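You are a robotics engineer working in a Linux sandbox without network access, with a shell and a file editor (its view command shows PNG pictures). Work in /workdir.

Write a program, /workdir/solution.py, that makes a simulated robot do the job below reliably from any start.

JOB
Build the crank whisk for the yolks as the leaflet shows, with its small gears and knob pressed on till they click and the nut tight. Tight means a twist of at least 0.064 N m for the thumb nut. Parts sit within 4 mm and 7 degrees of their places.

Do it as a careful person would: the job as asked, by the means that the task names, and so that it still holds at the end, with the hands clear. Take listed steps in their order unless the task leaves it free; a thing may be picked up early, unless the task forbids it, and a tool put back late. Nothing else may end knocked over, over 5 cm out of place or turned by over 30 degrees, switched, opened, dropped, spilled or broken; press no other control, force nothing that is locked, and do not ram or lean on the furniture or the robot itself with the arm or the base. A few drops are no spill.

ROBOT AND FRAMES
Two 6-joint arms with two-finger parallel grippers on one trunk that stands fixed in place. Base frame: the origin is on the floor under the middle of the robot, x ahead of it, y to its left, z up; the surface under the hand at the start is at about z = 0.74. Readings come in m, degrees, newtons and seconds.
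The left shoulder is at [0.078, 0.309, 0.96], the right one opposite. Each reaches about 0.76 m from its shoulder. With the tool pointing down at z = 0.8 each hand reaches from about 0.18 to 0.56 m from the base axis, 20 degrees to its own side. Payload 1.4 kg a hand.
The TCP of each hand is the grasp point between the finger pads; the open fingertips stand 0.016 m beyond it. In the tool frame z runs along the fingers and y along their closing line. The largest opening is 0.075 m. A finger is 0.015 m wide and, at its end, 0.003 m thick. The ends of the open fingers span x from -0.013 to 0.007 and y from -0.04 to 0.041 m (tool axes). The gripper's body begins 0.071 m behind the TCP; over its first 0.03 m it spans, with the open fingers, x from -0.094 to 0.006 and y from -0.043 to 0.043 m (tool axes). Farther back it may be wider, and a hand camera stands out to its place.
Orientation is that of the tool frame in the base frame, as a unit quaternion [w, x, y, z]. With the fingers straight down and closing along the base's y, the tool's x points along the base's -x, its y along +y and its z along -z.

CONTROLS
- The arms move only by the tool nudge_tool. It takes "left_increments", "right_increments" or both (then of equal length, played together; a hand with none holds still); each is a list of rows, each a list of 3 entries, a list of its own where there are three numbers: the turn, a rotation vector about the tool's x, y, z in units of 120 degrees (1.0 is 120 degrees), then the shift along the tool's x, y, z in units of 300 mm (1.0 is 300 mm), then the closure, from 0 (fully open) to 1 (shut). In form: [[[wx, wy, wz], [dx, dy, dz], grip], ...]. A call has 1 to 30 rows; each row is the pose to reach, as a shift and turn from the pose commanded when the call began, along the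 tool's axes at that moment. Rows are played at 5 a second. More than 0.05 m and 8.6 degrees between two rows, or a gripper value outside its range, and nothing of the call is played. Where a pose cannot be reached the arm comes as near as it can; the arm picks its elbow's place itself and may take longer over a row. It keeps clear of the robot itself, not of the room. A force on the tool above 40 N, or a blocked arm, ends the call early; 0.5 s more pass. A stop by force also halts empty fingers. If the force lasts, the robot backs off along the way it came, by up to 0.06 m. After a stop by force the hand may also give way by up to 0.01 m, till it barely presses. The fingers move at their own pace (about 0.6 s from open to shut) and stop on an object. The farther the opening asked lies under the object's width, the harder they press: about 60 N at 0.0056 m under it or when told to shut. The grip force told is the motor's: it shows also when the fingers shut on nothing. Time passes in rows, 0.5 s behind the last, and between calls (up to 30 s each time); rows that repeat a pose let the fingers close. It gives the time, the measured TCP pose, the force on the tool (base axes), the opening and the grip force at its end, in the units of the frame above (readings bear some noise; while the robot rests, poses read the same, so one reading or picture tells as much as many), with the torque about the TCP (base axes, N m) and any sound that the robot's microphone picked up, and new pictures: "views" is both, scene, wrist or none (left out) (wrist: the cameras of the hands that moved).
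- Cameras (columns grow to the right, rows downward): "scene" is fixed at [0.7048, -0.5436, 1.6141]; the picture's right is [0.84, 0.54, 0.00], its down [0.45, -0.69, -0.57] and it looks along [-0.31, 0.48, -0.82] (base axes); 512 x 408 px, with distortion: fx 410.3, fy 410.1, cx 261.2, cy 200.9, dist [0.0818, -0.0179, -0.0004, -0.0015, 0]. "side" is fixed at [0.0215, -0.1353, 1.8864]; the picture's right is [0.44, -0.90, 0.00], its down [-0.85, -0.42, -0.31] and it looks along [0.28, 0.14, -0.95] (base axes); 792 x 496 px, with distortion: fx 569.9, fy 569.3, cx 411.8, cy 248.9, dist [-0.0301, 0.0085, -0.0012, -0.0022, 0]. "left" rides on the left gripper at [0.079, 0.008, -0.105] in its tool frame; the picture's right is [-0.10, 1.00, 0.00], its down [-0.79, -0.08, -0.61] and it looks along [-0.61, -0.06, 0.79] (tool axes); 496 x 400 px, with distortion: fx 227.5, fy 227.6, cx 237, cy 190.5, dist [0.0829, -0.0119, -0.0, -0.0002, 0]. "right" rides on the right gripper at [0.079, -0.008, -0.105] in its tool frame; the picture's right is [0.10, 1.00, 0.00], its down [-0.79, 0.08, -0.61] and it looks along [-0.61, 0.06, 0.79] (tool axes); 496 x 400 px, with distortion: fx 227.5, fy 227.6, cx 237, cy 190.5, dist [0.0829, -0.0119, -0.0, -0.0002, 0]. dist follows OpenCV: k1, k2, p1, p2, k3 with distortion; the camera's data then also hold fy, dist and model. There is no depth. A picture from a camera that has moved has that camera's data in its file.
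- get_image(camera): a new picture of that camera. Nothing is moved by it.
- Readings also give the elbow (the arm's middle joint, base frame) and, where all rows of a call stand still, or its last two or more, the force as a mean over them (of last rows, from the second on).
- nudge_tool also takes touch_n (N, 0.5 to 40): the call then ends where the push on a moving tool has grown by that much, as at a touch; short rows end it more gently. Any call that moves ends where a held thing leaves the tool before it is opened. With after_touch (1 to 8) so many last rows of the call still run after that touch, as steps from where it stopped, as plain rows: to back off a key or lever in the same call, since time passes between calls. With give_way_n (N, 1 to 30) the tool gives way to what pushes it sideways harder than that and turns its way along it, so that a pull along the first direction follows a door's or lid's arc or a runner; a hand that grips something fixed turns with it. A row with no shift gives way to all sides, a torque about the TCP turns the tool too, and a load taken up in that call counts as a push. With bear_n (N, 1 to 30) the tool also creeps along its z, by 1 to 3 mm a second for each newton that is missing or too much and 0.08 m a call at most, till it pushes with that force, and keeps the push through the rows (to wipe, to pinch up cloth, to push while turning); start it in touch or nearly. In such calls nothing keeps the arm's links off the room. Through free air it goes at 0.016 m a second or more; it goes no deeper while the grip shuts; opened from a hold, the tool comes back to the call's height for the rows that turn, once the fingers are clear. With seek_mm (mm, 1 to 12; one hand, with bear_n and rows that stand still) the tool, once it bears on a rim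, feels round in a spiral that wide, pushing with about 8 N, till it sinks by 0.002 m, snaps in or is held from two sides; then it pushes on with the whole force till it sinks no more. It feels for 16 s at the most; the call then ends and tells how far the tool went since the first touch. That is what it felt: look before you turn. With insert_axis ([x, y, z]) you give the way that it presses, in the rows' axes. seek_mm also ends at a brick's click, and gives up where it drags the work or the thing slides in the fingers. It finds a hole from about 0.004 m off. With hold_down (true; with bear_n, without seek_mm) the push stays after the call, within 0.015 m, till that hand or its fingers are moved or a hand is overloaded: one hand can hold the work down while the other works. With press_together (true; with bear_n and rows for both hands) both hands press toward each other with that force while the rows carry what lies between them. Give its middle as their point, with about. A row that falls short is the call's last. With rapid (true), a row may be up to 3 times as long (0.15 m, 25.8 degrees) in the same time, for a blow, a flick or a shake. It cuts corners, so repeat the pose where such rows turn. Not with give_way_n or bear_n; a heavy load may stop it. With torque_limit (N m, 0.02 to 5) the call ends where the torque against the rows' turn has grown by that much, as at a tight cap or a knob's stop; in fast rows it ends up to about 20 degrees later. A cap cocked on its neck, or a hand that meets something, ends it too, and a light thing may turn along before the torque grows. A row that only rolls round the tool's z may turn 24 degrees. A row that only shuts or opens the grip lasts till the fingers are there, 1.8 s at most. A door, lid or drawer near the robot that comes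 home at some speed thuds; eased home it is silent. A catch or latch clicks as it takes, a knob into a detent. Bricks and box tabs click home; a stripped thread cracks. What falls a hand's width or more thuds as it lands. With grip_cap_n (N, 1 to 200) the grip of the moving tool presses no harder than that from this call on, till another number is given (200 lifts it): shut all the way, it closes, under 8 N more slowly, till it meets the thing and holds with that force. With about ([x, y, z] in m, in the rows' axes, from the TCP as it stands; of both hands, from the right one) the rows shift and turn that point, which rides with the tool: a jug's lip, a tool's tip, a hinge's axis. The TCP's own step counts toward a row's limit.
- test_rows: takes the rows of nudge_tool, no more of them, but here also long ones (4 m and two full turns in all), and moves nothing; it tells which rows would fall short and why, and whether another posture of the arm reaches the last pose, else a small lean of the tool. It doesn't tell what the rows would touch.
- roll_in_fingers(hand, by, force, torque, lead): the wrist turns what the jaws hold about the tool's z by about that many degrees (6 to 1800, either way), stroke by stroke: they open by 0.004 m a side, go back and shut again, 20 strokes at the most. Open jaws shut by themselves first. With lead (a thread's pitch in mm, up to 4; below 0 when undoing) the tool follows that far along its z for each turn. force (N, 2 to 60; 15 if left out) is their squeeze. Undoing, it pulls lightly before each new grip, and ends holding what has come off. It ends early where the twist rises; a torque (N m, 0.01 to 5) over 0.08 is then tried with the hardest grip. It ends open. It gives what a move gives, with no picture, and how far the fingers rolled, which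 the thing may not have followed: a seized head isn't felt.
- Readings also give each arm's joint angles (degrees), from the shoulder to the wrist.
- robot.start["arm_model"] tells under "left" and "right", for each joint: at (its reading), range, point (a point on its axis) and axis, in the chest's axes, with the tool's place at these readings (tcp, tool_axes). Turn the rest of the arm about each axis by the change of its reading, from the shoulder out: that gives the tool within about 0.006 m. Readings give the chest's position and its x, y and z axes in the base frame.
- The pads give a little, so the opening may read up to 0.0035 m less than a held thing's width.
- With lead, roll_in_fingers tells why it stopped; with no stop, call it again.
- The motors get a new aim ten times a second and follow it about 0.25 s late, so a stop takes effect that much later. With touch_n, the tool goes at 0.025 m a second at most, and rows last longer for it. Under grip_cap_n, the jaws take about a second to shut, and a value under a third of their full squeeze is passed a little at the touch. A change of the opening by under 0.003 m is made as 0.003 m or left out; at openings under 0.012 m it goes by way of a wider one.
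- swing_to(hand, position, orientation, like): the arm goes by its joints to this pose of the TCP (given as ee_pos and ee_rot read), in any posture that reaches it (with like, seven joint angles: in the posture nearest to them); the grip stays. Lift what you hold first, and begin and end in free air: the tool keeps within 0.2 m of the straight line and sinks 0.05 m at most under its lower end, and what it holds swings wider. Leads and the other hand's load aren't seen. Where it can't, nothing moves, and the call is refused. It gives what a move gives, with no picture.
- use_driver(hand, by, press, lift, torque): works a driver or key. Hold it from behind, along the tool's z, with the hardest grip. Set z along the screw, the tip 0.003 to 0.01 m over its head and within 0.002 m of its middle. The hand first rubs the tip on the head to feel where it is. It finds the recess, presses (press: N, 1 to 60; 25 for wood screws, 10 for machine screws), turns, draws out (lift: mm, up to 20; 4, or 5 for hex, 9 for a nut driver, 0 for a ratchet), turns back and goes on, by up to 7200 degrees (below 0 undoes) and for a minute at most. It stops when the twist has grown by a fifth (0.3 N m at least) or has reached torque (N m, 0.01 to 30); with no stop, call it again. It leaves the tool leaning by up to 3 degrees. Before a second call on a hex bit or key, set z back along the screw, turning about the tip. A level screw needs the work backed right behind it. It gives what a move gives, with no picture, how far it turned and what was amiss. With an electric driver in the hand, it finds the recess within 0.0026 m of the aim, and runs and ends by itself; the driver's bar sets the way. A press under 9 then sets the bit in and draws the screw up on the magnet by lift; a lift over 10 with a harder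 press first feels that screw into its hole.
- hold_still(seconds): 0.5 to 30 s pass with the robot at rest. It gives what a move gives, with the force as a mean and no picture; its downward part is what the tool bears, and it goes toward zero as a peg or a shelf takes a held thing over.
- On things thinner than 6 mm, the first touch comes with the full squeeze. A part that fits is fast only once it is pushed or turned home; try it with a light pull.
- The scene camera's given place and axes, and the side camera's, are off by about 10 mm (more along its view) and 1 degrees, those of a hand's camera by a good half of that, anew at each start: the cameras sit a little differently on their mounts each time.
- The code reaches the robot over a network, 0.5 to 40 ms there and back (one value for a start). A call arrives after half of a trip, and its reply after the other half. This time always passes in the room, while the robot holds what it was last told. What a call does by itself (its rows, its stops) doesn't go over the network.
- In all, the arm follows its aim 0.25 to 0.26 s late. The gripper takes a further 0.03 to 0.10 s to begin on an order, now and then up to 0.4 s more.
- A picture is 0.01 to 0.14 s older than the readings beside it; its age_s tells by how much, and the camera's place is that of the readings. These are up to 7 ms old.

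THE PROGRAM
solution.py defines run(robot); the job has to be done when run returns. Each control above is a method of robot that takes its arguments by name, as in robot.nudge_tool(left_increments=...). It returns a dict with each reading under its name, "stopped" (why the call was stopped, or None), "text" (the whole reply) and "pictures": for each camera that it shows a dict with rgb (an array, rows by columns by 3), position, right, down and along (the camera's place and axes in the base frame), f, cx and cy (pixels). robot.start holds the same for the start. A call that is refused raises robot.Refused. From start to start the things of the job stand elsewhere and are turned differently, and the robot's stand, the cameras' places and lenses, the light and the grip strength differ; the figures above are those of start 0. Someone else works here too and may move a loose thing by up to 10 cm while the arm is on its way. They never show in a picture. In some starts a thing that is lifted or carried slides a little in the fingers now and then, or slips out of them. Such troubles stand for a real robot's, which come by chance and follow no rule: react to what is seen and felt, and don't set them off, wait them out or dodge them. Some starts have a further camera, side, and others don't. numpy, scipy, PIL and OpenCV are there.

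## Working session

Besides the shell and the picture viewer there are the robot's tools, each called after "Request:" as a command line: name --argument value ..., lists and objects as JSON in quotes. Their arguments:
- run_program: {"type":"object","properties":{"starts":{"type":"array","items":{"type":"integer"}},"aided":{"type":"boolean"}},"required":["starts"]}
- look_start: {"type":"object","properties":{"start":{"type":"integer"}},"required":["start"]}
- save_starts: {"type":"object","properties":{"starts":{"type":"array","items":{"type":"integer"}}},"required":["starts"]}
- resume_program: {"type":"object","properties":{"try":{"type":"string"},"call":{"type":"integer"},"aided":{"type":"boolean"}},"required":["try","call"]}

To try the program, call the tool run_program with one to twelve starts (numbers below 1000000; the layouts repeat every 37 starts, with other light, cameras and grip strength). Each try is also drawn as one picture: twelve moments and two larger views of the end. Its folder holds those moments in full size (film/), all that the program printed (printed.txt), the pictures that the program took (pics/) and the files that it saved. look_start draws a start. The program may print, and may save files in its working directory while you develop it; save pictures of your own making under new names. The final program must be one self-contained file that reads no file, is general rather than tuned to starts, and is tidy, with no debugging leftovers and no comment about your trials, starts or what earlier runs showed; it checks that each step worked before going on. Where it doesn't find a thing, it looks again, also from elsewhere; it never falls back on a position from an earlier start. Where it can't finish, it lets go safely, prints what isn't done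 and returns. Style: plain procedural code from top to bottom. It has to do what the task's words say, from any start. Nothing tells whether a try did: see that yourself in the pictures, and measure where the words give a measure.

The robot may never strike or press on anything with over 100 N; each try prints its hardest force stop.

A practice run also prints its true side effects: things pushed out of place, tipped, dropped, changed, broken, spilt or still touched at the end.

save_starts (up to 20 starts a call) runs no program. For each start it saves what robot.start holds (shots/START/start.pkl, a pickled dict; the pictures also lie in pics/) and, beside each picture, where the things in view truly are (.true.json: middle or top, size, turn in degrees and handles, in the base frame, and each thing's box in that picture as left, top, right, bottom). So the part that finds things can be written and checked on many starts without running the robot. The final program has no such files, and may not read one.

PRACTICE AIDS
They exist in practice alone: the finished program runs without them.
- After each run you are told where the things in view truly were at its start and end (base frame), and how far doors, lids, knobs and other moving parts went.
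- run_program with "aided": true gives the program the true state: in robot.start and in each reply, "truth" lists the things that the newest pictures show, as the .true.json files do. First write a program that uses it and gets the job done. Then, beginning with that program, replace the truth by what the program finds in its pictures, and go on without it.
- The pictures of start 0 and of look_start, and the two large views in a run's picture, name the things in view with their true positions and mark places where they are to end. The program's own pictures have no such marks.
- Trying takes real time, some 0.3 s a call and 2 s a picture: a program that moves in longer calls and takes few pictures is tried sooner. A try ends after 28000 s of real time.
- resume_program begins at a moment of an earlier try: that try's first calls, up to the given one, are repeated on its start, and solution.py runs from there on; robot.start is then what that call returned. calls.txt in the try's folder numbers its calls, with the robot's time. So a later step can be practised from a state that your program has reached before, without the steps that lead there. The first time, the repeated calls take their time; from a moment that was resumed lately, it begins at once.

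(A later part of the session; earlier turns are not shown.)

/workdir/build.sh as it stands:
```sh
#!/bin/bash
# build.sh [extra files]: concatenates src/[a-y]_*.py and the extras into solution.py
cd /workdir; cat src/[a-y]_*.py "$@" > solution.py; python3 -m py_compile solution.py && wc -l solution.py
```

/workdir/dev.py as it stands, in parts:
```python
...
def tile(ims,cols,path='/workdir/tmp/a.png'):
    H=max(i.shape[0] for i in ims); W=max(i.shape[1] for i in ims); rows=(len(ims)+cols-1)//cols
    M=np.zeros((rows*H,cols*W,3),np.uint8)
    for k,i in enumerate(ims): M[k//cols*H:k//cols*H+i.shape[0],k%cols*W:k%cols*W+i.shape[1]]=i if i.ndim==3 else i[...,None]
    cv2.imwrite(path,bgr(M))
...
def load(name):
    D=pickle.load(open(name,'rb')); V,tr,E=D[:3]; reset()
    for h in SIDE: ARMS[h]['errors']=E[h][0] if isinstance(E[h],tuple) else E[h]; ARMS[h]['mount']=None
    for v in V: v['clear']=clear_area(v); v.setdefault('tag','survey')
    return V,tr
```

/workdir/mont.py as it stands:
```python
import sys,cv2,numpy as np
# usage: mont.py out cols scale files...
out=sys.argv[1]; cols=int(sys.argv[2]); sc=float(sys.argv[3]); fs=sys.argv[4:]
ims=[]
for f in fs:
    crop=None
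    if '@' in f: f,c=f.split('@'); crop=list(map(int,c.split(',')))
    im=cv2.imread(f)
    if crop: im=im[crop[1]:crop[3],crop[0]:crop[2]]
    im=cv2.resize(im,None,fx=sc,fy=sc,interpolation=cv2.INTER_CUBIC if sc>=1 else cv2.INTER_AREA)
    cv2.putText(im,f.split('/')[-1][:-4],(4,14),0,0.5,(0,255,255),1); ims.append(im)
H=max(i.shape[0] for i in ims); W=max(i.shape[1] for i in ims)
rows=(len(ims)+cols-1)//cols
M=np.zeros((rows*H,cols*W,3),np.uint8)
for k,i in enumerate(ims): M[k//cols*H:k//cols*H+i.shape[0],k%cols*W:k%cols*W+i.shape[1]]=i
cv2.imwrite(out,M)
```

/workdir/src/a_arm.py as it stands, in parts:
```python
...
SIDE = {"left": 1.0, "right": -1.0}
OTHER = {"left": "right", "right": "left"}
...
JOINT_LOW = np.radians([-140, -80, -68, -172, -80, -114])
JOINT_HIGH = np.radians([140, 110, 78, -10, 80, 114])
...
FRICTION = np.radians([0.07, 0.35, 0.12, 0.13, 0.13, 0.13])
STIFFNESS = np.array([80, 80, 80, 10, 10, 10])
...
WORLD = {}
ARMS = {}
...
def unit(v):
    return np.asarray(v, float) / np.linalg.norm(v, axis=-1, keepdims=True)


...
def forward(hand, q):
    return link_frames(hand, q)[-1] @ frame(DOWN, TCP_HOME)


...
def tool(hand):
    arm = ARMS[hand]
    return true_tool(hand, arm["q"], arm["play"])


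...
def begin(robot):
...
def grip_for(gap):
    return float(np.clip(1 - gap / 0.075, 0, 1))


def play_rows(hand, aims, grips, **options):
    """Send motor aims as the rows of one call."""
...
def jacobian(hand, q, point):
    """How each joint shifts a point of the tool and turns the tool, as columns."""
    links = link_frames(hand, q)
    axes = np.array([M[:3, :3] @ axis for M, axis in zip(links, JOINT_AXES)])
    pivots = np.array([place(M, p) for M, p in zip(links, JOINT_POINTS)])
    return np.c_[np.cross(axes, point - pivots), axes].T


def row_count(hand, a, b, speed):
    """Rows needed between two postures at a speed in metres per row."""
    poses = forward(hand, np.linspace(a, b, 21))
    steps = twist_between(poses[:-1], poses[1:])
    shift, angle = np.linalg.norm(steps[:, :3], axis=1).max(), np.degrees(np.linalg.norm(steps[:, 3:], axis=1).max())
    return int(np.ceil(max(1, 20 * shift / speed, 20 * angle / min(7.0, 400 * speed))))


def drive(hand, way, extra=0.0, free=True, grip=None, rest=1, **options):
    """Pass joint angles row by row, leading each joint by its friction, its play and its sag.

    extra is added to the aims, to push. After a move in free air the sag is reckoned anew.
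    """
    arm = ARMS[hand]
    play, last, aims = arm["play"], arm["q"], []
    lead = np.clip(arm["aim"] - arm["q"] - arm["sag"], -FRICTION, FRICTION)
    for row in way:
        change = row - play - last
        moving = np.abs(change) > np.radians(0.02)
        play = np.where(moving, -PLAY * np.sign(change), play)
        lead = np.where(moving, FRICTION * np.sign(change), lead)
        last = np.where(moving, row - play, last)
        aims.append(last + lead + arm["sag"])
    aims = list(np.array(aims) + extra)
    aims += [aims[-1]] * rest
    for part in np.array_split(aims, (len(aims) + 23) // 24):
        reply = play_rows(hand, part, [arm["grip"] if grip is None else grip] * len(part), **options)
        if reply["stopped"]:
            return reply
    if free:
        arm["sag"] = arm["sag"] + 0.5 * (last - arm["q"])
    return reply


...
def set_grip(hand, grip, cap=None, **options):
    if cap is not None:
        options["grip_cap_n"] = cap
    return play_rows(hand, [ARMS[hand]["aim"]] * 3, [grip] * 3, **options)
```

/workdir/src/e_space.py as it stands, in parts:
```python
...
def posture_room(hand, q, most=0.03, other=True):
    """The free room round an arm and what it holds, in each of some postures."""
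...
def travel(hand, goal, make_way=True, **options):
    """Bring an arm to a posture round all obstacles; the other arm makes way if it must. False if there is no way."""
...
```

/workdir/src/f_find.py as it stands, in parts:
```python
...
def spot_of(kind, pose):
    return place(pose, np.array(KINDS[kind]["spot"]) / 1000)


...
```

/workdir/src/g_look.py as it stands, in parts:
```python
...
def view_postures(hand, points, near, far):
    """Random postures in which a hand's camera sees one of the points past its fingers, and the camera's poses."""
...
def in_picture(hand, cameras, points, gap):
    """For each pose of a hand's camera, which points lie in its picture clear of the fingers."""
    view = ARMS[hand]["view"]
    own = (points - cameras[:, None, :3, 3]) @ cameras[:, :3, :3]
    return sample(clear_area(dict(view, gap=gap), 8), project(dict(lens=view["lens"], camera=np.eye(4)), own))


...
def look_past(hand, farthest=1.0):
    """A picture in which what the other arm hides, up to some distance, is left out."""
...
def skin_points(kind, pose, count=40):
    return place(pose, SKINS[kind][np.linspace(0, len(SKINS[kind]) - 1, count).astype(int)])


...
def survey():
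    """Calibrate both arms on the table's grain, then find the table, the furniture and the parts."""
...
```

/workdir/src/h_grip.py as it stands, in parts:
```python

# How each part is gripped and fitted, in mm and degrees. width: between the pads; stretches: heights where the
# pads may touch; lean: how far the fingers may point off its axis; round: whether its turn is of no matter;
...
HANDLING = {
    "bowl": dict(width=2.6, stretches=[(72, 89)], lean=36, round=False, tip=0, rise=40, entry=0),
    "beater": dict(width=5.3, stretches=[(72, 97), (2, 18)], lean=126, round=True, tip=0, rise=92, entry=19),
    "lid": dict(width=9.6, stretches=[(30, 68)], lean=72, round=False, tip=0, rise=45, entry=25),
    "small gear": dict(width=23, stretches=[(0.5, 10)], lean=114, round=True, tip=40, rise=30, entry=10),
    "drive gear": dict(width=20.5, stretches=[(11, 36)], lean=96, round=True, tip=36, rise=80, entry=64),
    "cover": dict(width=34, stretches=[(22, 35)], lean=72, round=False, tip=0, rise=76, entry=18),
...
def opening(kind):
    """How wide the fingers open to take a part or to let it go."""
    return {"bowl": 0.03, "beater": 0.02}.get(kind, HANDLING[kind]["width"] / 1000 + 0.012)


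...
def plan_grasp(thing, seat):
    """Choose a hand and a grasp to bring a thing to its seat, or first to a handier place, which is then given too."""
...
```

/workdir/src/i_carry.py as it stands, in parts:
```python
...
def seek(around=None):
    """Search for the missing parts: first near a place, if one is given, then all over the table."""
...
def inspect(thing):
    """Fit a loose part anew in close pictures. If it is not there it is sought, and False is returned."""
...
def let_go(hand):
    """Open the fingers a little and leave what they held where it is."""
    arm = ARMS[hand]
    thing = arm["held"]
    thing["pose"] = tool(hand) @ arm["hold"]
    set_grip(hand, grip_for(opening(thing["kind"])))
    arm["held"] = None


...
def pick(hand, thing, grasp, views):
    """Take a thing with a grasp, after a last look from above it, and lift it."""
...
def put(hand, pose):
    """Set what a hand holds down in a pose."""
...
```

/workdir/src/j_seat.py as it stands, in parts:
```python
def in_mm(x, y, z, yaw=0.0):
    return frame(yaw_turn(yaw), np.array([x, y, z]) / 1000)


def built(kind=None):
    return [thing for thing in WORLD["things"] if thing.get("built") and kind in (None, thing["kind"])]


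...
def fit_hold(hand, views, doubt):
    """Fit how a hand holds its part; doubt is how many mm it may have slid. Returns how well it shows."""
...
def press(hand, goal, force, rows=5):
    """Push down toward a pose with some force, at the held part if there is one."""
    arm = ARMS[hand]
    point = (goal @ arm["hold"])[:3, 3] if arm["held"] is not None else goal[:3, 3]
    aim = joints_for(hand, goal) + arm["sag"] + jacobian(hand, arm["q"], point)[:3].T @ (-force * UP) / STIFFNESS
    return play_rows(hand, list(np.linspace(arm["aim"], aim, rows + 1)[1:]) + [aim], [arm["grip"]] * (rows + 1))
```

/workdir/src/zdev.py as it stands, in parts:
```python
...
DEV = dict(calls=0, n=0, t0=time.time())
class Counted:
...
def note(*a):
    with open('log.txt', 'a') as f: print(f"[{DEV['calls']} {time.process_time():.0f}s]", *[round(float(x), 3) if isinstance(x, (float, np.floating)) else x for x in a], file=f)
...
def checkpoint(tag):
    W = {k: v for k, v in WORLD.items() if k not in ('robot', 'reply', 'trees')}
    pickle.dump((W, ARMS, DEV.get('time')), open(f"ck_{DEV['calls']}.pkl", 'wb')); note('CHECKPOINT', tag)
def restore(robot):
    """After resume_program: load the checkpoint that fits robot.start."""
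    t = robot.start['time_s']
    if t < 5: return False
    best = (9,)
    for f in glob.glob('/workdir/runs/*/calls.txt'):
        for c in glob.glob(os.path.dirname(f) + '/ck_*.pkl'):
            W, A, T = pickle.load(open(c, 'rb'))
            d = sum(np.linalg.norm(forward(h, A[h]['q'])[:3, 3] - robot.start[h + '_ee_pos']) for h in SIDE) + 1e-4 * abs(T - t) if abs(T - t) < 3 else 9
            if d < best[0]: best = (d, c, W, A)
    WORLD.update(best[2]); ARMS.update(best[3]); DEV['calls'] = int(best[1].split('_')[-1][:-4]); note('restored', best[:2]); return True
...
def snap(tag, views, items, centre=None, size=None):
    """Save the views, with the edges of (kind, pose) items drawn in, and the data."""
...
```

View /workdir/start0/pics/000_scene.png

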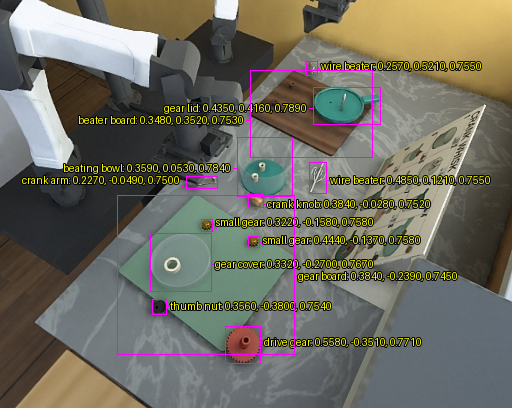

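```bash
cd /workdir && python3 - <<'E'
import re
s=open('src/a_arm.py').read()
s=s.replace('''def row_count(''','''def load_lead(hand, q):
    """How far the motors must aim beyond a posture to bear what the hand holds."""
    arm = ARMS[hand]
    if arm["held"] is None:
        return np.zeros(6)
    kind = arm["held"]["kind"]
    middle = spot_of(kind, forward(hand, q) @ arm["hold"])
    return 9.81 * HANDLING[kind]["mass"] * jacobian(hand, q, middle)[2] / STIFFNESS


def row_count(''')
s=s.replace('''np.clip(arm["aim"] - arm["q"] - arm["sag"], -FRICTION, FRICTION)''','''np.clip(arm["aim"] - arm["q"] - arm["sag"] - load_lead(hand, last), -FRICTION, FRICTION)''')
s=s.replace('''aims.append(last + lead + arm["sag"])''','''aims.append(last + lead + arm["sag"] + load_lead(hand, last))''')
s=s.replace('''    if free:
        arm["sag"]''','''    if free and arm["held"] is not None: weigh(hand, last)  #dev
    if free:
        arm["sag"]''')
open('src/a_arm.py','w').write(s)
s=open('src/h_grip.py').read()
for k,m in dict(bowl=0.35,beater=0.02,lid=0.12,cover=0.06,crank=0.03,nut=0.01,knob=0.01,**{'small gear':0.005,'drive gear':0.04}).items():
    s=s.replace('"%s": dict(width='%k,'"%s": dict(mass=%g, width='%(k,m))
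s=s.replace('width=2.6','width=5.5').replace('in mm and degrees. width','in kg, mm and degrees. width')
open('src/h_grip.py','w').write(s)
s=open('src/i_carry.py').read()
s=s.replace('''    set_grip(hand, grip_for(opening(thing["kind"])))
    arm["held"] = None
''','''    unloaded = arm["aim"] - load_lead(hand, arm["q"])
    play_rows(hand, [unloaded] * 5, [arm["grip"]] * 2 + [grip_for(opening(thing["kind"]))] * 3)
    arm["held"] = None
''')
open('src/i_carry.py','w').write(s)
s=open('src/j_seat.py').read()
s=s.replace('''arm["sag"] + jacobian(''','''arm["sag"] + load_lead(hand, arm["q"]) + jacobian(''')
open('src/j_seat.py','w').write(s)
s=open('src/zdev.py').read()
s+='''def weigh(hand, last):
    arm = ARMS[hand]; kind = arm['held']['kind']; u = load_lead(hand, last) / HANDLING[kind]['mass'] / FRICTION
    d = (last - arm['q'] + arm['sag'] + load_lead(hand, last)) / FRICTION
    with open('mass.txt', 'a') as f: print(DEV['calls'], kind, round(u @ d / (u @ u), 3), round(1 / np.linalg.norm(u), 3), np.degrees(last - arm['q']), np.degrees(arm['sag']), file=f)
'''
open('src/zdev.py','w').write(s)
E
./build.sh src/zdev.py src/exp7.py; sed -n '1,3p;98,102p;122,126p' runs/012_start23/calls.txt | cut -c1-200; python3 mont.py tmp/a.png 1 1 runs/012_start23/s0171_hoverbeater.jpg runs/012_start23/s0168_inspectbeater.jpg
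```

```text
2064 solution.py
1 3.5 s nudge_tool
2 8.5 s nudge_tool
3 8.5 s get_image
98 175.9 s nudge_tool
99 175.9 s get_image
100 191.3 s get_image
101 225.7 s nudge_tool
102 225.7 s get_image
122 265.0 s get_image
123 269.0 s nudge_tool
124 269.0 s get_image
125 275.9 s nudge_tool
126 275.9 s get_image
```

View /workdir/tmp/a.png

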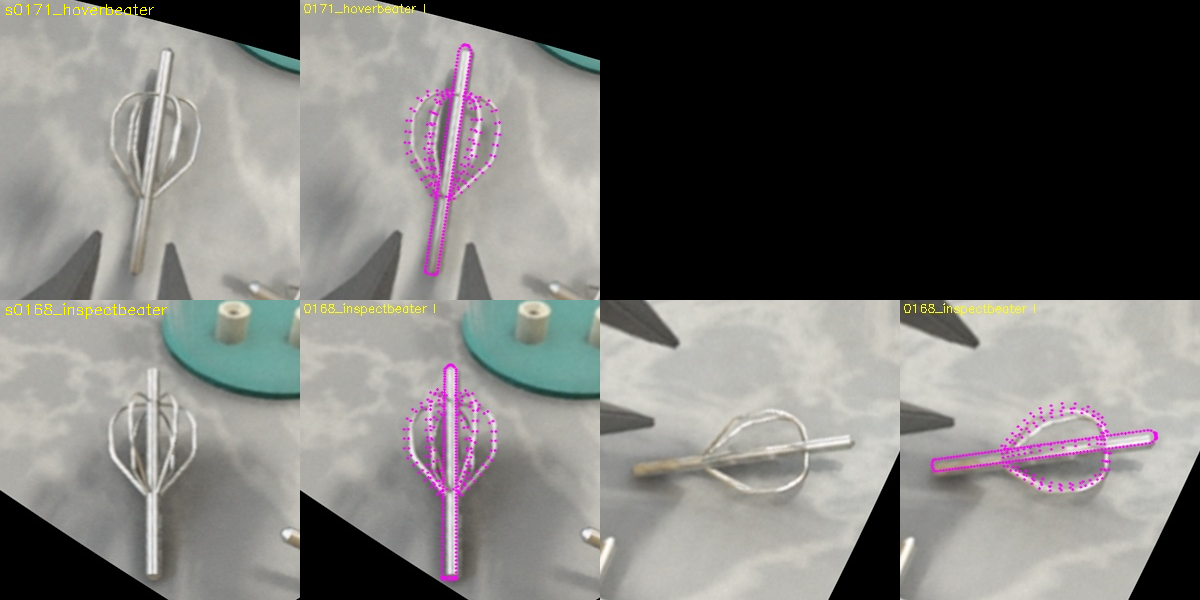

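Request:
resume_program --try "012_start1" --call 103 --aided true

```text
start 1: the program crashed; ended at 196 s after 0 calls; force stops 0; side effects: none; picture: runs/013_start1/film.png
truly, at the start (base frame, m): beating bowl middle [0.448, 0.18, 0.784], turned -90.0 degrees; wire beater middle [0.385, 0.33, 0.763], turned -52.0 degrees; wire beater middle [0.498, 0.318, 0.755], turned 114.0 degrees; gear lid middle [0.464, 0.582, 0.789], turned -121.0 degrees; drive gear middle [0.583, -0.228, 0.776], turned -87.0 degrees; gear cover middle [0.328, -0.139, 0.767], turned 59.0 degrees; crank arm middle [0.596, 0.23, 0.75], turned 154.0 degrees; small gear middle [0.419, 0.002, 0.758], turned 6.0 degrees; small gear middle [0.347, 0.231, 0.748], turned 96.0 degrees; thumb nut middle [0.407, 0.073, 0.747], turned -14.0 degrees; crank knob middle [0.557, -0.032, 0.762], turned 161.0 degrees; beater board middle [0.482, 0.467, 0.753], turned -71.0 degrees; gear board middle [0.478, -0.132, 0.745], turned -100.0 degrees
truly, at the end (base frame, m): beating bowl middle [0.448, 0.18, 0.784], turned -90.0 degrees; wire beater middle [0.385, 0.33, 0.763], turned -52.0 degrees; wire beater middle [0.498, 0.318, 0.755], turned 114.0 degrees; gear lid middle [0.464, 0.582, 0.789], turned -121.0 degrees; drive gear middle [0.583, -0.228, 0.776], turned -87.0 degrees; gear cover middle [0.328, -0.139, 0.767], turned 59.0 degrees; crank arm middle [0.596, 0.23, 0.75], turned 154.0 degrees; small gear middle [0.419, 0.002, 0.758], turned 6.0 degrees; small gear middle [0.347, 0.231, 0.748], turned 96.0 degrees; thumb nut middle [0.407, 0.073, 0.747], turned -14.0 degrees; crank knob middle [0.557, -0.032, 0.762], turned 161.0 degrees; gear board middle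 [0.478, -0.132, 0.745], turned -100.0 degrees; whisk leaflet middle [0.79, 0.154, 0.873], turned -94.0 degrees; beater board middle [0.482, 0.467, 0.753], turned -71.0 degrees
Traceback (most recent call last):
  File "solution.py", line 2062, in run
    if not restore(robot): survey(); seek(); checkpoint('survey')
           ~~~~~~~^^^^^^^
  File "solution.py", line 2007, in restore
    WORLD.update(best[2]); ARMS.update(best[3]); DEV['calls'] = int(best[1].split('_')[-1][:-4]); note('restored', best[:2]); return True
                 ~~~~^^^
IndexError: tuple index out of range
```

```bash
cd /workdir && sed -n '101,104p' runs/012_start1/calls.txt; ls runs/013_start1; tail -2 runs/013_start1/calls.txt; sed -i 's/ + 1e-4 \* abs(T - t) if abs(T - t) < 3 else 9/ + 1e-5 * abs(T - t)/' src/zdev.py; python3 - <<'E'
import pickle
W,A,T=pickle.load(open('/workdir/runs/012_start1/ck_103.pkl','rb')); print(T)
E
./build.sh src/zdev.py src/exp7.py
```

```text
101 182.7 s nudge_tool
102 182.7 s get_image
103 196.4 s get_image
104 230.3 s nudge_tool
calls.txt
film
film.png
pics
printed.txt
solution.py
102 182.7 s get_image
103 196.4 s get_image
0
2064 solution.py
```

Request:
resume_program --try "012_start1" --call 103 --aided true

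```text
start 1: the program ran to its end; ended at 577 s after 201 calls; force stops 0; side effects: none; picture: runs/014_start1/film.png
truly, at the start (base frame, m): beating bowl middle [0.448, 0.18, 0.784], turned -90.0 degrees; wire beater middle [0.385, 0.33, 0.763], turned -52.0 degrees; wire beater middle [0.498, 0.318, 0.755], turned 114.0 degrees; gear lid middle [0.464, 0.582, 0.789], turned -121.0 degrees; drive gear middle [0.583, -0.228, 0.776], turned -87.0 degrees; gear cover middle [0.328, -0.139, 0.767], turned 59.0 degrees; crank arm middle [0.596, 0.23, 0.75], turned 154.0 degrees; small gear middle [0.419, 0.002, 0.758], turned 6.0 degrees; small gear middle [0.347, 0.231, 0.748], turned 96.0 degrees; thumb nut middle [0.407, 0.073, 0.747], turned -14.0 degrees; crank knob middle [0.557, -0.032, 0.762], turned 161.0 degrees; beater board middle [0.482, 0.467, 0.753], turned -71.0 degrees; gear board middle [0.478, -0.132, 0.745], turned -100.0 degrees
truly, at the end (base frame, m): beating bowl middle [0.459, 0.193, 0.784], turned 127.0 degrees; wire beater middle [0.482, 0.185, 0.796], turned 107.0 degrees; wire beater middle [0.457, 0.22, 0.796], turned 127.0 degrees; gear lid middle [0.464, 0.582, 0.789], turned -121.0 degrees; drive gear middle [0.583, -0.228, 0.776], turned -87.0 degrees; gear cover middle [0.328, -0.139, 0.767], turned 59.0 degrees; crank arm middle [0.596, 0.23, 0.75], turned 154.0 degrees; small gear middle [0.419, 0.002, 0.758], turned 6.0 degrees; small gear middle [0.347, 0.231, 0.748], turned 96.0 degrees; thumb nut middle [0.407, 0.073, 0.747], turned -14.0 degrees; crank knob middle [0.557, -0.032, 0.762], turned 161.0 degrees; gear board middle [0.478, -0.132, 0.745], turned -100.0 degrees; beater board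 middle [0.482, 0.467, 0.753], turned -71.0 degrees; whisk leaflet middle [0.79, 0.154, 0.873], turned -94.0 degrees
```

```bash
cd /workdir; ./L '014*' ; cat runs/014_start1/mass.txt | head -30; ls runs/014_start1/*.jpg
```

```text
== 014_start1
[103 0s] restored (0.0037838898144137317, '/workdir/runs/012_start1/ck_103.pkl')
[109 2s] inspect bowl [0.49, 0.49] trust 1.146 moved [-0.36 -0.16 -0.03] tilt 0.131
[112 3s] hover bowl 1.157 [-0.13 -0.1 0.51]
[118 3s] gripped bowl gap 5.7 54.9 off [-2.3 1.66 0.14]
[124 3s] held up at -0.001 [-1.33 1.31 4.12]
[124 3s] put bowl [-1.33 1.31 4.12] gap 5.5
[131 6s] inspect bowl [0.1, 0.51] trust 1.221 moved [-4.59 7.07 -3.96] tilt 0.094
[131 6s] CHECKPOINT bowl
[135 7s] inspect beater [0.46, 0.42] trust 1.142 moved [-0.06 0.19 -0.35] tilt 105.947
[135 8s] plan beater left direct inf cost 8.037 lean 102 take 0.59 own 4.846 stage
[138 8s] hover beater 1.033 [0.14 0.62 -0.38]
[143 8s] gripped beater gap 4.4 55.0 off [0.47 0.23 0.12]
[149 9s] put beater [2.4 -1.34 0.4 ] gap 4.4
[157 10s] inspect beater [0.4, 0.41] trust 1.022 moved [-2.02 -2. -1.3 ] tilt 106.156
[157 11s] plan beater left direct 5.022 cost 5.022 lean 72 take 1.194 own 3.262 
[163 11s] hover beater 1.281 [0.02 0.18 -0.29]
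[168 11s] gripped beater gap 4.4 55.2 off [-0.2 0.38 1.24]
[175 12s] base bowl 1.098 [-0.07 0.26 0.27 -0.1 0.08 -0.73] [[-0.1, 0.3, -0.2], [0.1, -0.2, 0.7]]
[175 12s] hold beater 1.331 [0.75 -0.77 4.1 -13.97 -0.62 -4.75]
[185 12s] base bowl 1.09 [-0.52 -0.08 0.18 0.14 -0.19 0.55] [[-0.3, 0.1, 0.1], [0.3, -0.3, 0.6]]
[185 12s] hold beater 0.898 [0.24 0.42 -0.19 -0.6 1.08 0.33]
[185 12s] miss [0.12 -1.56 1.3 -0.03 -1.47 0.01]
[190 12s] base bowl 1.125 [0.71 -0.22 -0.22 0.01 -0.23 -0.44] [[-0.1, 0.2, 0.0], [0.3, -0.3, 0.5]]
[190 12s] hold beater 0.927 [0.15 -0.04 -0.08 -0.37 1.12 0.06]
[190 12s] miss [0.64 0.1 -0.83 0.39 -1.25 0.01]
[196 13s] base bowl 1.132 [-0.13 -0.06 -0.15 0.16 0.05 0.51] [[-0.1, 0.1, -0.0], [0.2, -0.1, 0.6]]
[196 13s] hold beater 0.897 [0.04 0.16 -0.19 -0.23 0.64 0.18]
[196 13s] miss [0.34 -0.85 -0.3 -0.03 -0.68 -0. ]
[200 13s] CHECKPOINT over
[201 13s] down 16 [-0.2 0. 16.3]
[202 13s] down 12 [0.2 -0. 12.5]
[203 13s] down 8 [0.4 0.1 9.2]
[204 13s] down 4 [0.6 0.2 5.1]
[205 13s] down 0 [0.5 -0.3 1.5]
[206 13s] down -3 [0.5 0.7 0.5]
[208 13s] base bowl 0.946 [0.81 0.34 0.28 0.09 -0.15 0.17] [[0.4, 0.2, -0.1], [-0.1, -0.2, 0.6]]
[208 13s] hold beater 0.782 [0.27 0.32 -0.25 0.04 0.7 0.41]
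[208 13s] rel [[-0.56 -0.55 57.29]
 [21.92 -16.16 6.32]]
[216 13s] base bowl 1.014 [-0.56 -0.42 0.17 -0.26 0.14 -0.48] [[-0.2, -0.2, 0.0], [0.1, 0.3, 0.0]]
[216 14s] rel [[0.89 0.75 57.29]
 [21.62 -16.73 5.96]]
[216 14s] CHECKPOINT beater
[223 15s] inspect beater [0.36, 0.48] trust 1.192 moved [1.84 -1.87 -0.39] tilt 115.662
[223 16s] plan beater left direct inf cost 6.645 lean -60 take 0.664 own 2.479 stage
[226 17s] hover beater 1.355 [0.09 -0.48 -0.44]
[232 17s] gripped beater gap 4.6 54.7 off [0.1 0.71 -0.42]
[237 17s] put beater [1.73 -1.31 -0.36] gap 4.6
[243 18s] inspect beater [0.42, 0.45] trust 1.128 moved [-1.77 -3.17 0.06] tilt 105.441
[243 19s] plan beater right direct 4.203 cost 4.203 lean 72 take 0.91 own 2.831 
[249 19s] hover beater 1.28 [0.75 0.36 -0.62]
[256 19s] gripped beater gap 4.6 55.4 off [0.24 0.18 1.72]
[262 20s] base bowl 0.752 [-0.22 0.95 -0.18 -0.07 0.29 -0.57] [[-0.1, 0.0, -0.1], [-0.0, 0.1, 0.1]]
[262 20s] hold beater 1.382 [0.79 -0.15 5.35 -0.97 -2.15 -0.13]
[274 20s] base bowl 0.767 [-0.15 -0.34 -0.48 0.12 0.28 -1.49] [[0.1, 0.1, -0.1], [0.2, -0.1, -0.1]]
[274 20s] hold beater 1.353 [-0.07 -0.09 0.32 0.75 -0.35 0.3 ]
[274 20s] miss [-0.58 -0.92 -0.55 -0.22 0.48 0. ]
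[280 20s] base bowl 0.711 [-0.16 0.25 -0.44 0.08 0.13 -0.24] [[-0.1, 0.3, -0.0], [0.2, -0.2, 0.0]]
[280 21s] hold beater 1.264 [0.43 -0.02 -0.35 0.09 1.09 0.05]
[280 21s] miss [1.09 -0.41 0.7 0.06 -1.24 -0. ]
[286 21s] base bowl 0.681 [0.06 -0.12 -0.33 0.06 0.01 0.14] [[-0.0, 0.2, -0.1], [0.1, -0.2, 0.2]]
[286 21s] hold beater 1.184 [0.16 0.1 -0.21 -0.18 1.05 -0.06]
[286 21s] miss [-0.57 -0.13 -1.98 0.09 -0.84 -0. ]
[290 21s] CHECKPOINT over
[291 21s] down 16 [0.4 0.7 19.4]
[292 21s] down 12 [0.4 0.5 15.8]
[293 21s] down 8 [0.8 0. 12.7]
[294 21s] down 4 [1. 0.5 7.5]
[295 21s] down 0 [0.6 0.8 3.8]
[296 21s] down -3 [0.9 0.8 1.1]
[298 21s] base bowl 0.615 [0.05 -0.55 -0.5 0.14 0. 0.37] [[0.1, 0.1, -0.1], [0.2, 0.2, 0.2]]
[298 21s] hold beater 1.072 [0.63 0.05 -0.76 -0.17 0.51 -0.24]
[298 21s] rel [[0.02 -0.11 57.3 ]
 [-20.22 -16.91 7.34]]
[304 22s] base bowl 0.864 [-0.07 0.6 0.83 -0.34 -0.07 1.19] [[0.3, -0.1, 0.0], [-0.2, 0.4, 0.6]]
[304 22s] rel [[1.77 -0.96 57.26]
 [-21.5 -17.09 5.46]]
[304 22s] CHECKPOINT beater
119 bowl 0.459 0.017 [-0.08 -0.48 -0.27  0.67  0.59  0.23] [ 0.06 -0.12  0.31 -0.07 -0.02 -0.29]
121 bowl 0.438 0.016 [ 0.04  0.02 -0.4  -0.58 -0.94  0.37] [ 0.02 -0.37  0.18  0.27  0.28 -0.17]
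144 beater 0.034 0.06 [ 0.12 -0.34  0.06  0.01 -0.18 -0.18] [ 0.07 -0.03 -0.    0.04  0.24 -0.03]
146 beater 0.067 0.068 [-0.1   0.1  -0.06 -0.21 -0.03  0.2 ] [ 0.13 -0.2   0.03  0.04  0.16 -0.12]
169 beater 0.004 0.013 [-0.03 -0.39  0.29 -0.17 -0.23 -0.2 ] [0.03 0.02 0.14 0.02 0.19 0.03]
171 beater 0.029 0.014 [ 0.16 -0.09  0.   -0.18 -0.17  0.03] [ 0.01 -0.18  0.28 -0.06  0.07 -0.07]
176 beater -0.082 0.014 [ 0.09 -0.12 -0.53  1.25 -0.27  0.56] [ 0.09 -0.22  0.29 -0.15 -0.02 -0.06]
180 beater 0.073 0.014 [-0.07  0.16  0.28 -1.15  0.13 -0.27] [ 0.14 -0.28  0.02  0.47 -0.15  0.23]
181 beater 0.026 0.014 [ 0.02  0.05 -0.18  0.1   0.17 -0.09] [ 0.1  -0.2   0.16 -0.11 -0.09  0.09]
182 beater 0.024 0.014 [-0.04  0.02 -0.15  0.15  0.2  -0.05] [ 0.11 -0.18  0.07 -0.05 -0.    0.04]
183 beater 0.015 0.014 [ 0.07 -0.18  0.03 -0.01 -0.2  -0.16] [ 0.09 -0.17 -0.    0.02  0.1   0.02]
186 beater 0.107 0.014 [-0.03  0.25  0.43 -1.13 -0.05 -0.3 ] [ 0.13 -0.26  0.01  0.01 -0.01 -0.06]
187 beater 0.065 0.014 [-0.07 -0.1   0.16 -0.04  0.05 -0.16] [ 0.11 -0.13  0.23 -0.55 -0.03 -0.2 ]
188 beater 0.073 0.014 [-0.11  0.17 -0.04 -0.07  0.06 -0.11] [ 0.08 -0.19  0.31 -0.57 -0.   -0.29]
191 beater 0.09 0.014 [-0.13  0.1   0.1  -0.16  0.17  0.08] [ 0.02 -0.1   0.29 -0.6   0.02 -0.34]
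192 beater 0.036 0.014 [ 0.05 -0.25 -0.25  0.47 -0.16 -0.16] [-0.04 -0.05  0.33 -0.69  0.11 -0.3 ]
193 beater 0.058 0.014 [ 0.12  0.04 -0.21 -0.03 -0.15  0.01] [-0.02 -0.17  0.21 -0.45  0.03 -0.38]
194 beater 0.043 0.014 [ 0.16 -0.03 -0.07  0.06 -0.22 -0.06] [ 0.04 -0.15  0.1  -0.47 -0.05 -0.38]
197 beater 0.069 0.014 [-0.24 -0.01  0.26 -0.12  0.26  0.19] [ 0.12 -0.17  0.07 -0.44 -0.15 -0.41]
198 beater 0.074 0.014 [ 0.26  0.14  0.18 -0.19  0.01  0.19] [ 0.   -0.17  0.2  -0.5  -0.02 -0.31]
199 beater 0.052 0.014 [ 0.14  0.04 -0.14  0.21  0.05 -0.07] [ 0.13 -0.1   0.29 -0.59 -0.02 -0.22]
200 beater 0.019 0.014 [ 0.01 -0.15 -0.08  0.36 -0.21 -0.  ] [ 0.2  -0.08  0.21 -0.49  0.01 -0.26]
233 beater 0.053 0.021 [-0.13  0.11 -0.06  0.15  0.14  0.04] [ 0.24 -0.03  0.07 -0.26  0.05 -0.21]
234 beater 0.087 0.021 [ 0.01 -0.01 -0.01 -0.31 -0.38 -0.04] [ 0.18  0.02  0.04 -0.19  0.12 -0.19]
257 beater 0.036 0.014 [ 0.01  0.17 -0.32  0.4  -0.16  0.17] [ 0.03 -0.31  0.19 -0.    0.05 -0.07]
259 beater -0.021 0.011 [-0.13  0.26 -0.45  0.43  0.12 -0.48] [ 0.04 -0.22  0.03  0.2  -0.03  0.02]
263 beater -0.01 0.012 [-0.04  0.01 -0.33  0.15 -0.03 -0.31] [-0.03 -0.09 -0.19  0.41  0.03 -0.22]
264 beater -0.009 0.012 [-0.07  0.02 -0.3   0.09  0.05 -0.06] [-0.05 -0.09 -0.36  0.49  0.01 -0.38]
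265 beater -0.005 0.012 [-0.08 -0.16  0.39 -0.18  0.07 -0.05] [-0.08 -0.08 -0.51  0.53  0.04 -0.41]
266 beater 0.006 0.012 [-0.02 -0.06  0.28 -0.24 -0.05  0.19] [-0.12 -0.16 -0.32  0.44  0.07 -0.43]
runs/014_start1/s0109_inspectbowl.jpg
runs/014_start1/s0112_hoverbowl.jpg
runs/014_start1/s0131_inspectbowl.jpg
runs/014_start1/s0135_inspectbeater.jpg
runs/014_start1/s0138_hoverbeater.jpg
runs/014_start1/s0157_inspectbeater.jpg
runs/014_start1/s0163_hoverbeater.jpg
runs/014_start1/s0175_seatbeater.jpg
runs/014_start1/s0185_seatbeater.jpg
runs/014_start1/s0190_seatbeater.jpg
runs/014_start1/s0196_seatbeater.jpg
runs/014_start1/s0208_seatbeater.jpg
runs/014_start1/s0216_check.jpg
runs/014_start1/s0223_inspectbeater.jpg
runs/014_start1/s0226_hoverbeater.jpg
runs/014_start1/s0243_inspectbeater.jpg
runs/014_start1/s0249_hoverbeater.jpg
runs/014_start1/s0262_seatbeater.jpg
runs/014_start1/s0274_seatbeater.jpg
runs/014_start1/s0280_seatbeater.jpg
runs/014_start1/s0286_seatbeater.jpg
runs/014_start1/s0298_seatbeater.jpg
runs/014_start1/s0304_check.jpg
```

```bash
cd /workdir/runs/014_start1 && python3 ../../mont.py ../../tmp/a.png 1 1 s0175_seatbeater.jpg s0196_seatbeater.jpg s0262_seatbeater.jpg s0304_check.jpg
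```

```text
(no output)
```

View /workdir/tmp/a.png

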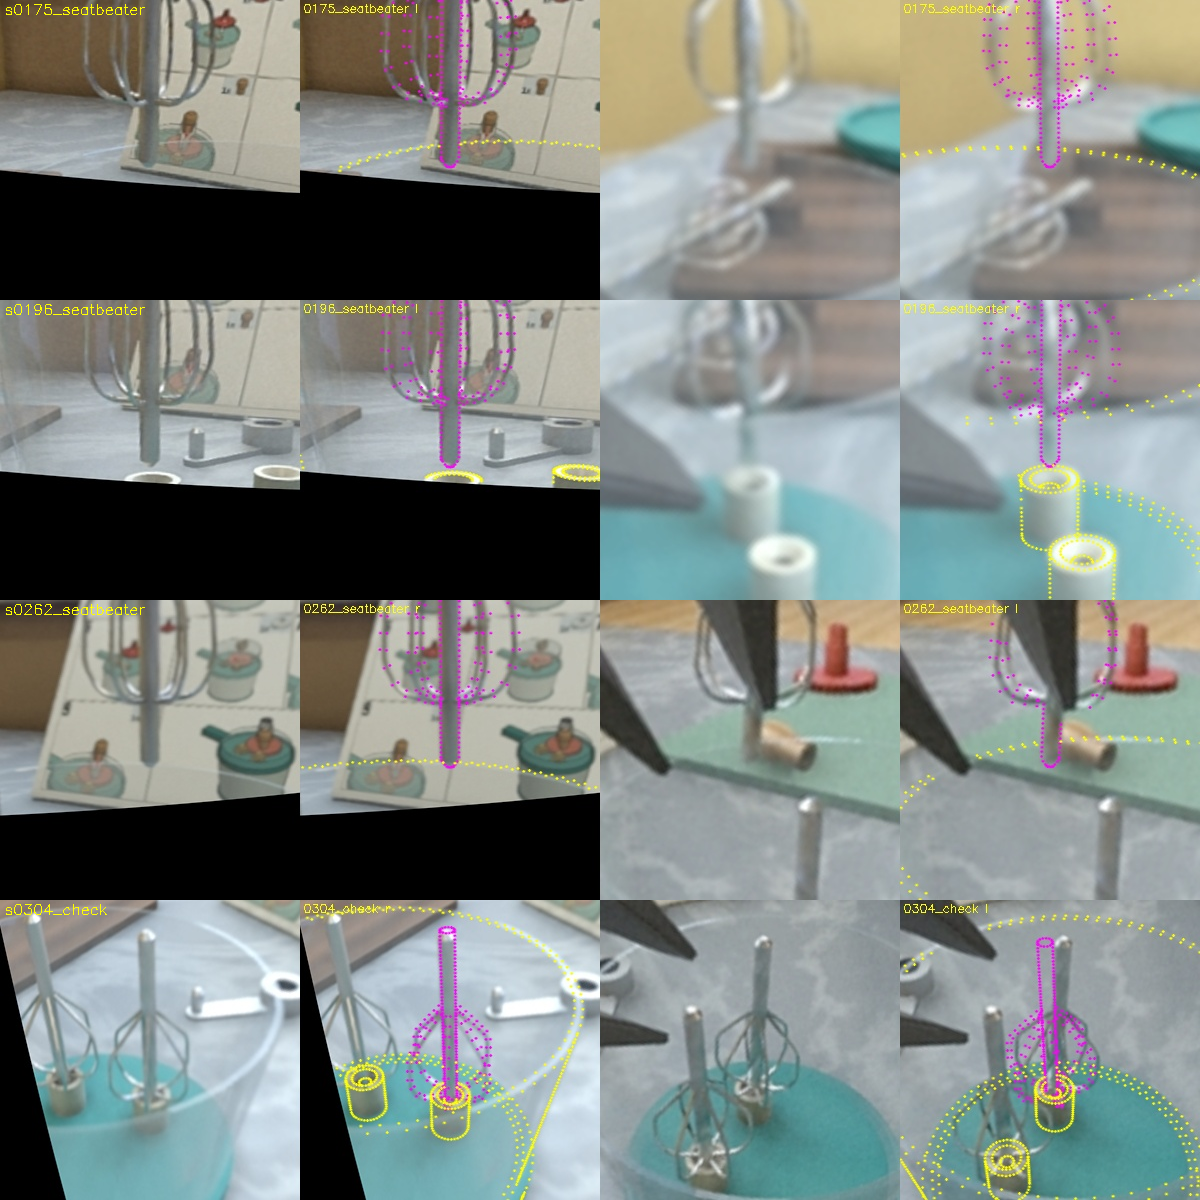

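```bash
cd /workdir && cat > src/exp8.py <<'E'

def fetch(kind, base, seat):
    for _ in range(5):
        thing = [t for t in WORLD['things'] if t['kind'] == kind and not t.get('built')][0]
        views = inspect(thing)
        if not views: continue
        hand, grasp, release = plan_grasp(thing, base['pose'] @ seat)
        pick(hand, thing, grasp, views)
        if release is None: return hand, thing
        put(hand, release); thing['shifts'] = thing.get('shifts', 0) + 1
def off(hand, goal): return (1000 * (tool(hand) - goal)[:3, 3]).round(1)
def underside(hand, thing):
    rnd = WORLD['random']; q = rnd.uniform(JOINT_LOW + .1, JOINT_HIGH - .1, (60000, 6)); P = forward(hand, q) @ ARMS[hand]['hold']
    d = np.linalg.norm(P[:, :3, 3] - (.42, .05 * SIDE[hand], .95), axis=1) + .2 * np.linalg.norm(P[:, :3, 2] - unit([.2, SIDE[hand], -.1]), axis=1)
    for k in np.argsort(d)[:20]:
        if posture_room(hand, q[k:k + 1], other=False)[0] > .02 and travel(hand, q[k]): break
    pose = tool(hand) @ ARMS[hand]['hold']; o = OTHER[hand]; V = []
    for want in (unit([.3, 0, -1]), unit([-.5, .5, -1])):
        pts = skin_points(thing['kind'], pose); qq, C = view_postures(o, np.tile(pose[:3, 3], (30000, 1)), .15, .22)
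        m = unit(C[:, :3, 3] - pose[:3, 3]) @ (pose[:3, :3] @ want) * in_picture(o, C, pts, ARMS[o]['gap']).mean(1)
        for k in np.argsort(-m)[:40]:
            if posture_room(o, qq[k:k + 1])[0] > .01 and travel(o, qq[k], False, rest=2): break
        V.append(look_past(o, .01))
    thing['pose'] = pose; fit_hold(hand, V, 3); snap('under', V, [(thing['kind'], thing['pose'])], thing['pose'][:3, 3], .15)
def steps():
    bowl = built('bowl')[0]
    hand, thing = fetch('lid', bowl, in_mm(0, 0, 79)); checkpoint('lid held')
    underside(hand, thing); checkpoint('under')
def run(robot):
    robot = Counted(robot); begin(robot)
    if not restore(robot): survey(); seek(); checkpoint('survey')
    try: steps()
    except Exception: note(traceback.format_exc())
E
sed -i 's/"bowl": dict(mass=0.35/"bowl": dict(mass=0.44/' src/h_grip.py; ./build.sh src/zdev.py src/exp8.py
```

```text
2064 solution.py
```

Request:
resume_program --try "014_start1" --call 304 --aided true

```text
start 1: the program ran to its end; ended at 635 s after 25 calls; force stops 0; side effects: whisk lid is still touched; picture: runs/015_start1/film.png
truly, at the start (base frame, m): beating bowl middle [0.448, 0.18, 0.784], turned -90.0 degrees; wire beater middle [0.385, 0.33, 0.763], turned -52.0 degrees; wire beater middle [0.498, 0.318, 0.755], turned 114.0 degrees; gear lid middle [0.464, 0.582, 0.789], turned -121.0 degrees; drive gear middle [0.583, -0.228, 0.776], turned -87.0 degrees; gear cover middle [0.328, -0.139, 0.767], turned 59.0 degrees; crank arm middle [0.596, 0.23, 0.75], turned 154.0 degrees; small gear middle [0.419, 0.002, 0.758], turned 6.0 degrees; small gear middle [0.347, 0.231, 0.748], turned 96.0 degrees; thumb nut middle [0.407, 0.073, 0.747], turned -14.0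 degrees; crank knob middle [0.557, -0.032, 0.762], turned 161.0 degrees; beater board middle [0.482, 0.467, 0.753], turned -71.0 degrees; gear board middle [0.478, -0.132, 0.745], turned -100.0 degrees
truly, at the end (base frame, m): beating bowl middle [0.459, 0.193, 0.784], turned 127.0 degrees; wire beater middle [0.457, 0.22, 0.796], turned 127.0 degrees; gear lid middle [0.363, 0.075, 0.918], turned -167.0 degrees; drive gear middle [0.583, -0.228, 0.776], turned -87.0 degrees; gear cover middle [0.328, -0.139, 0.767], turned 59.0 degrees; crank arm middle [0.596, 0.23, 0.75], turned 154.0 degrees; small gear middle [0.419, 0.002, 0.758], turned 6.0 degrees; small gear middle [0.347, 0.231, 0.748], turned 96.0 degrees; thumb nut middle [0.407, 0.073, 0.747], turned -14.0 degrees; crank knob middle [0.557, -0.032, 0.762], turned 161.0 degrees; gear board middle [0.478, -0.132, 0.745], turned -100.0 degrees; whisk leaflet middle [0.79, 0.154, 0.873], turned -94.0 degrees
```

```bash
cd /workdir && ./L '015*'; cat runs/015_start1/mass.txt; cd runs/015_start1; ls pics | tail -3; python3 ../../mont.py ../../tmp/a.png 2 1.6 $(ls pics/*.png | tail -2)
```

```text
== 015_start1
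[304 0s] restored (0.0066898135284579035, '/workdir/runs/014_start1/ck_304.pkl')
[309 1s] inspect lid [0.78] trust 1.42 moved [-0.63 -0.8 -0.45] tilt 0.381
[309 6s] plan lid left direct 2.004 cost 2.004 lean 18 take 0.469 own 1.054 
[312 6s] hover lid 1.268 [0.08 0.23 -0.01]
[319 6s] gripped lid gap 9.0 54.2 off [0.5 0.3 0.06]
[320 6s] CHECKPOINT lid held
[329 7s] hold lid 1.291 [-0.66 1.07 1.86 -0.22 -0.2 0.26]
[329 7s] CHECKPOINT under
320 lid 0.222 0.039 [ 0.07 -0.16 -0.48  0.29 -0.01 -0.  ] [ 0.1  -0.   -0.06 -0.05  0.08 -0.17]
324 lid 0.162 0.012 [-0.09 -0.53  0.79  0.02 -0.65  0.11] [ 0.13 -0.09 -0.3   0.09  0.07 -0.17]
374_right.png
376_right.json
376_right.png
```

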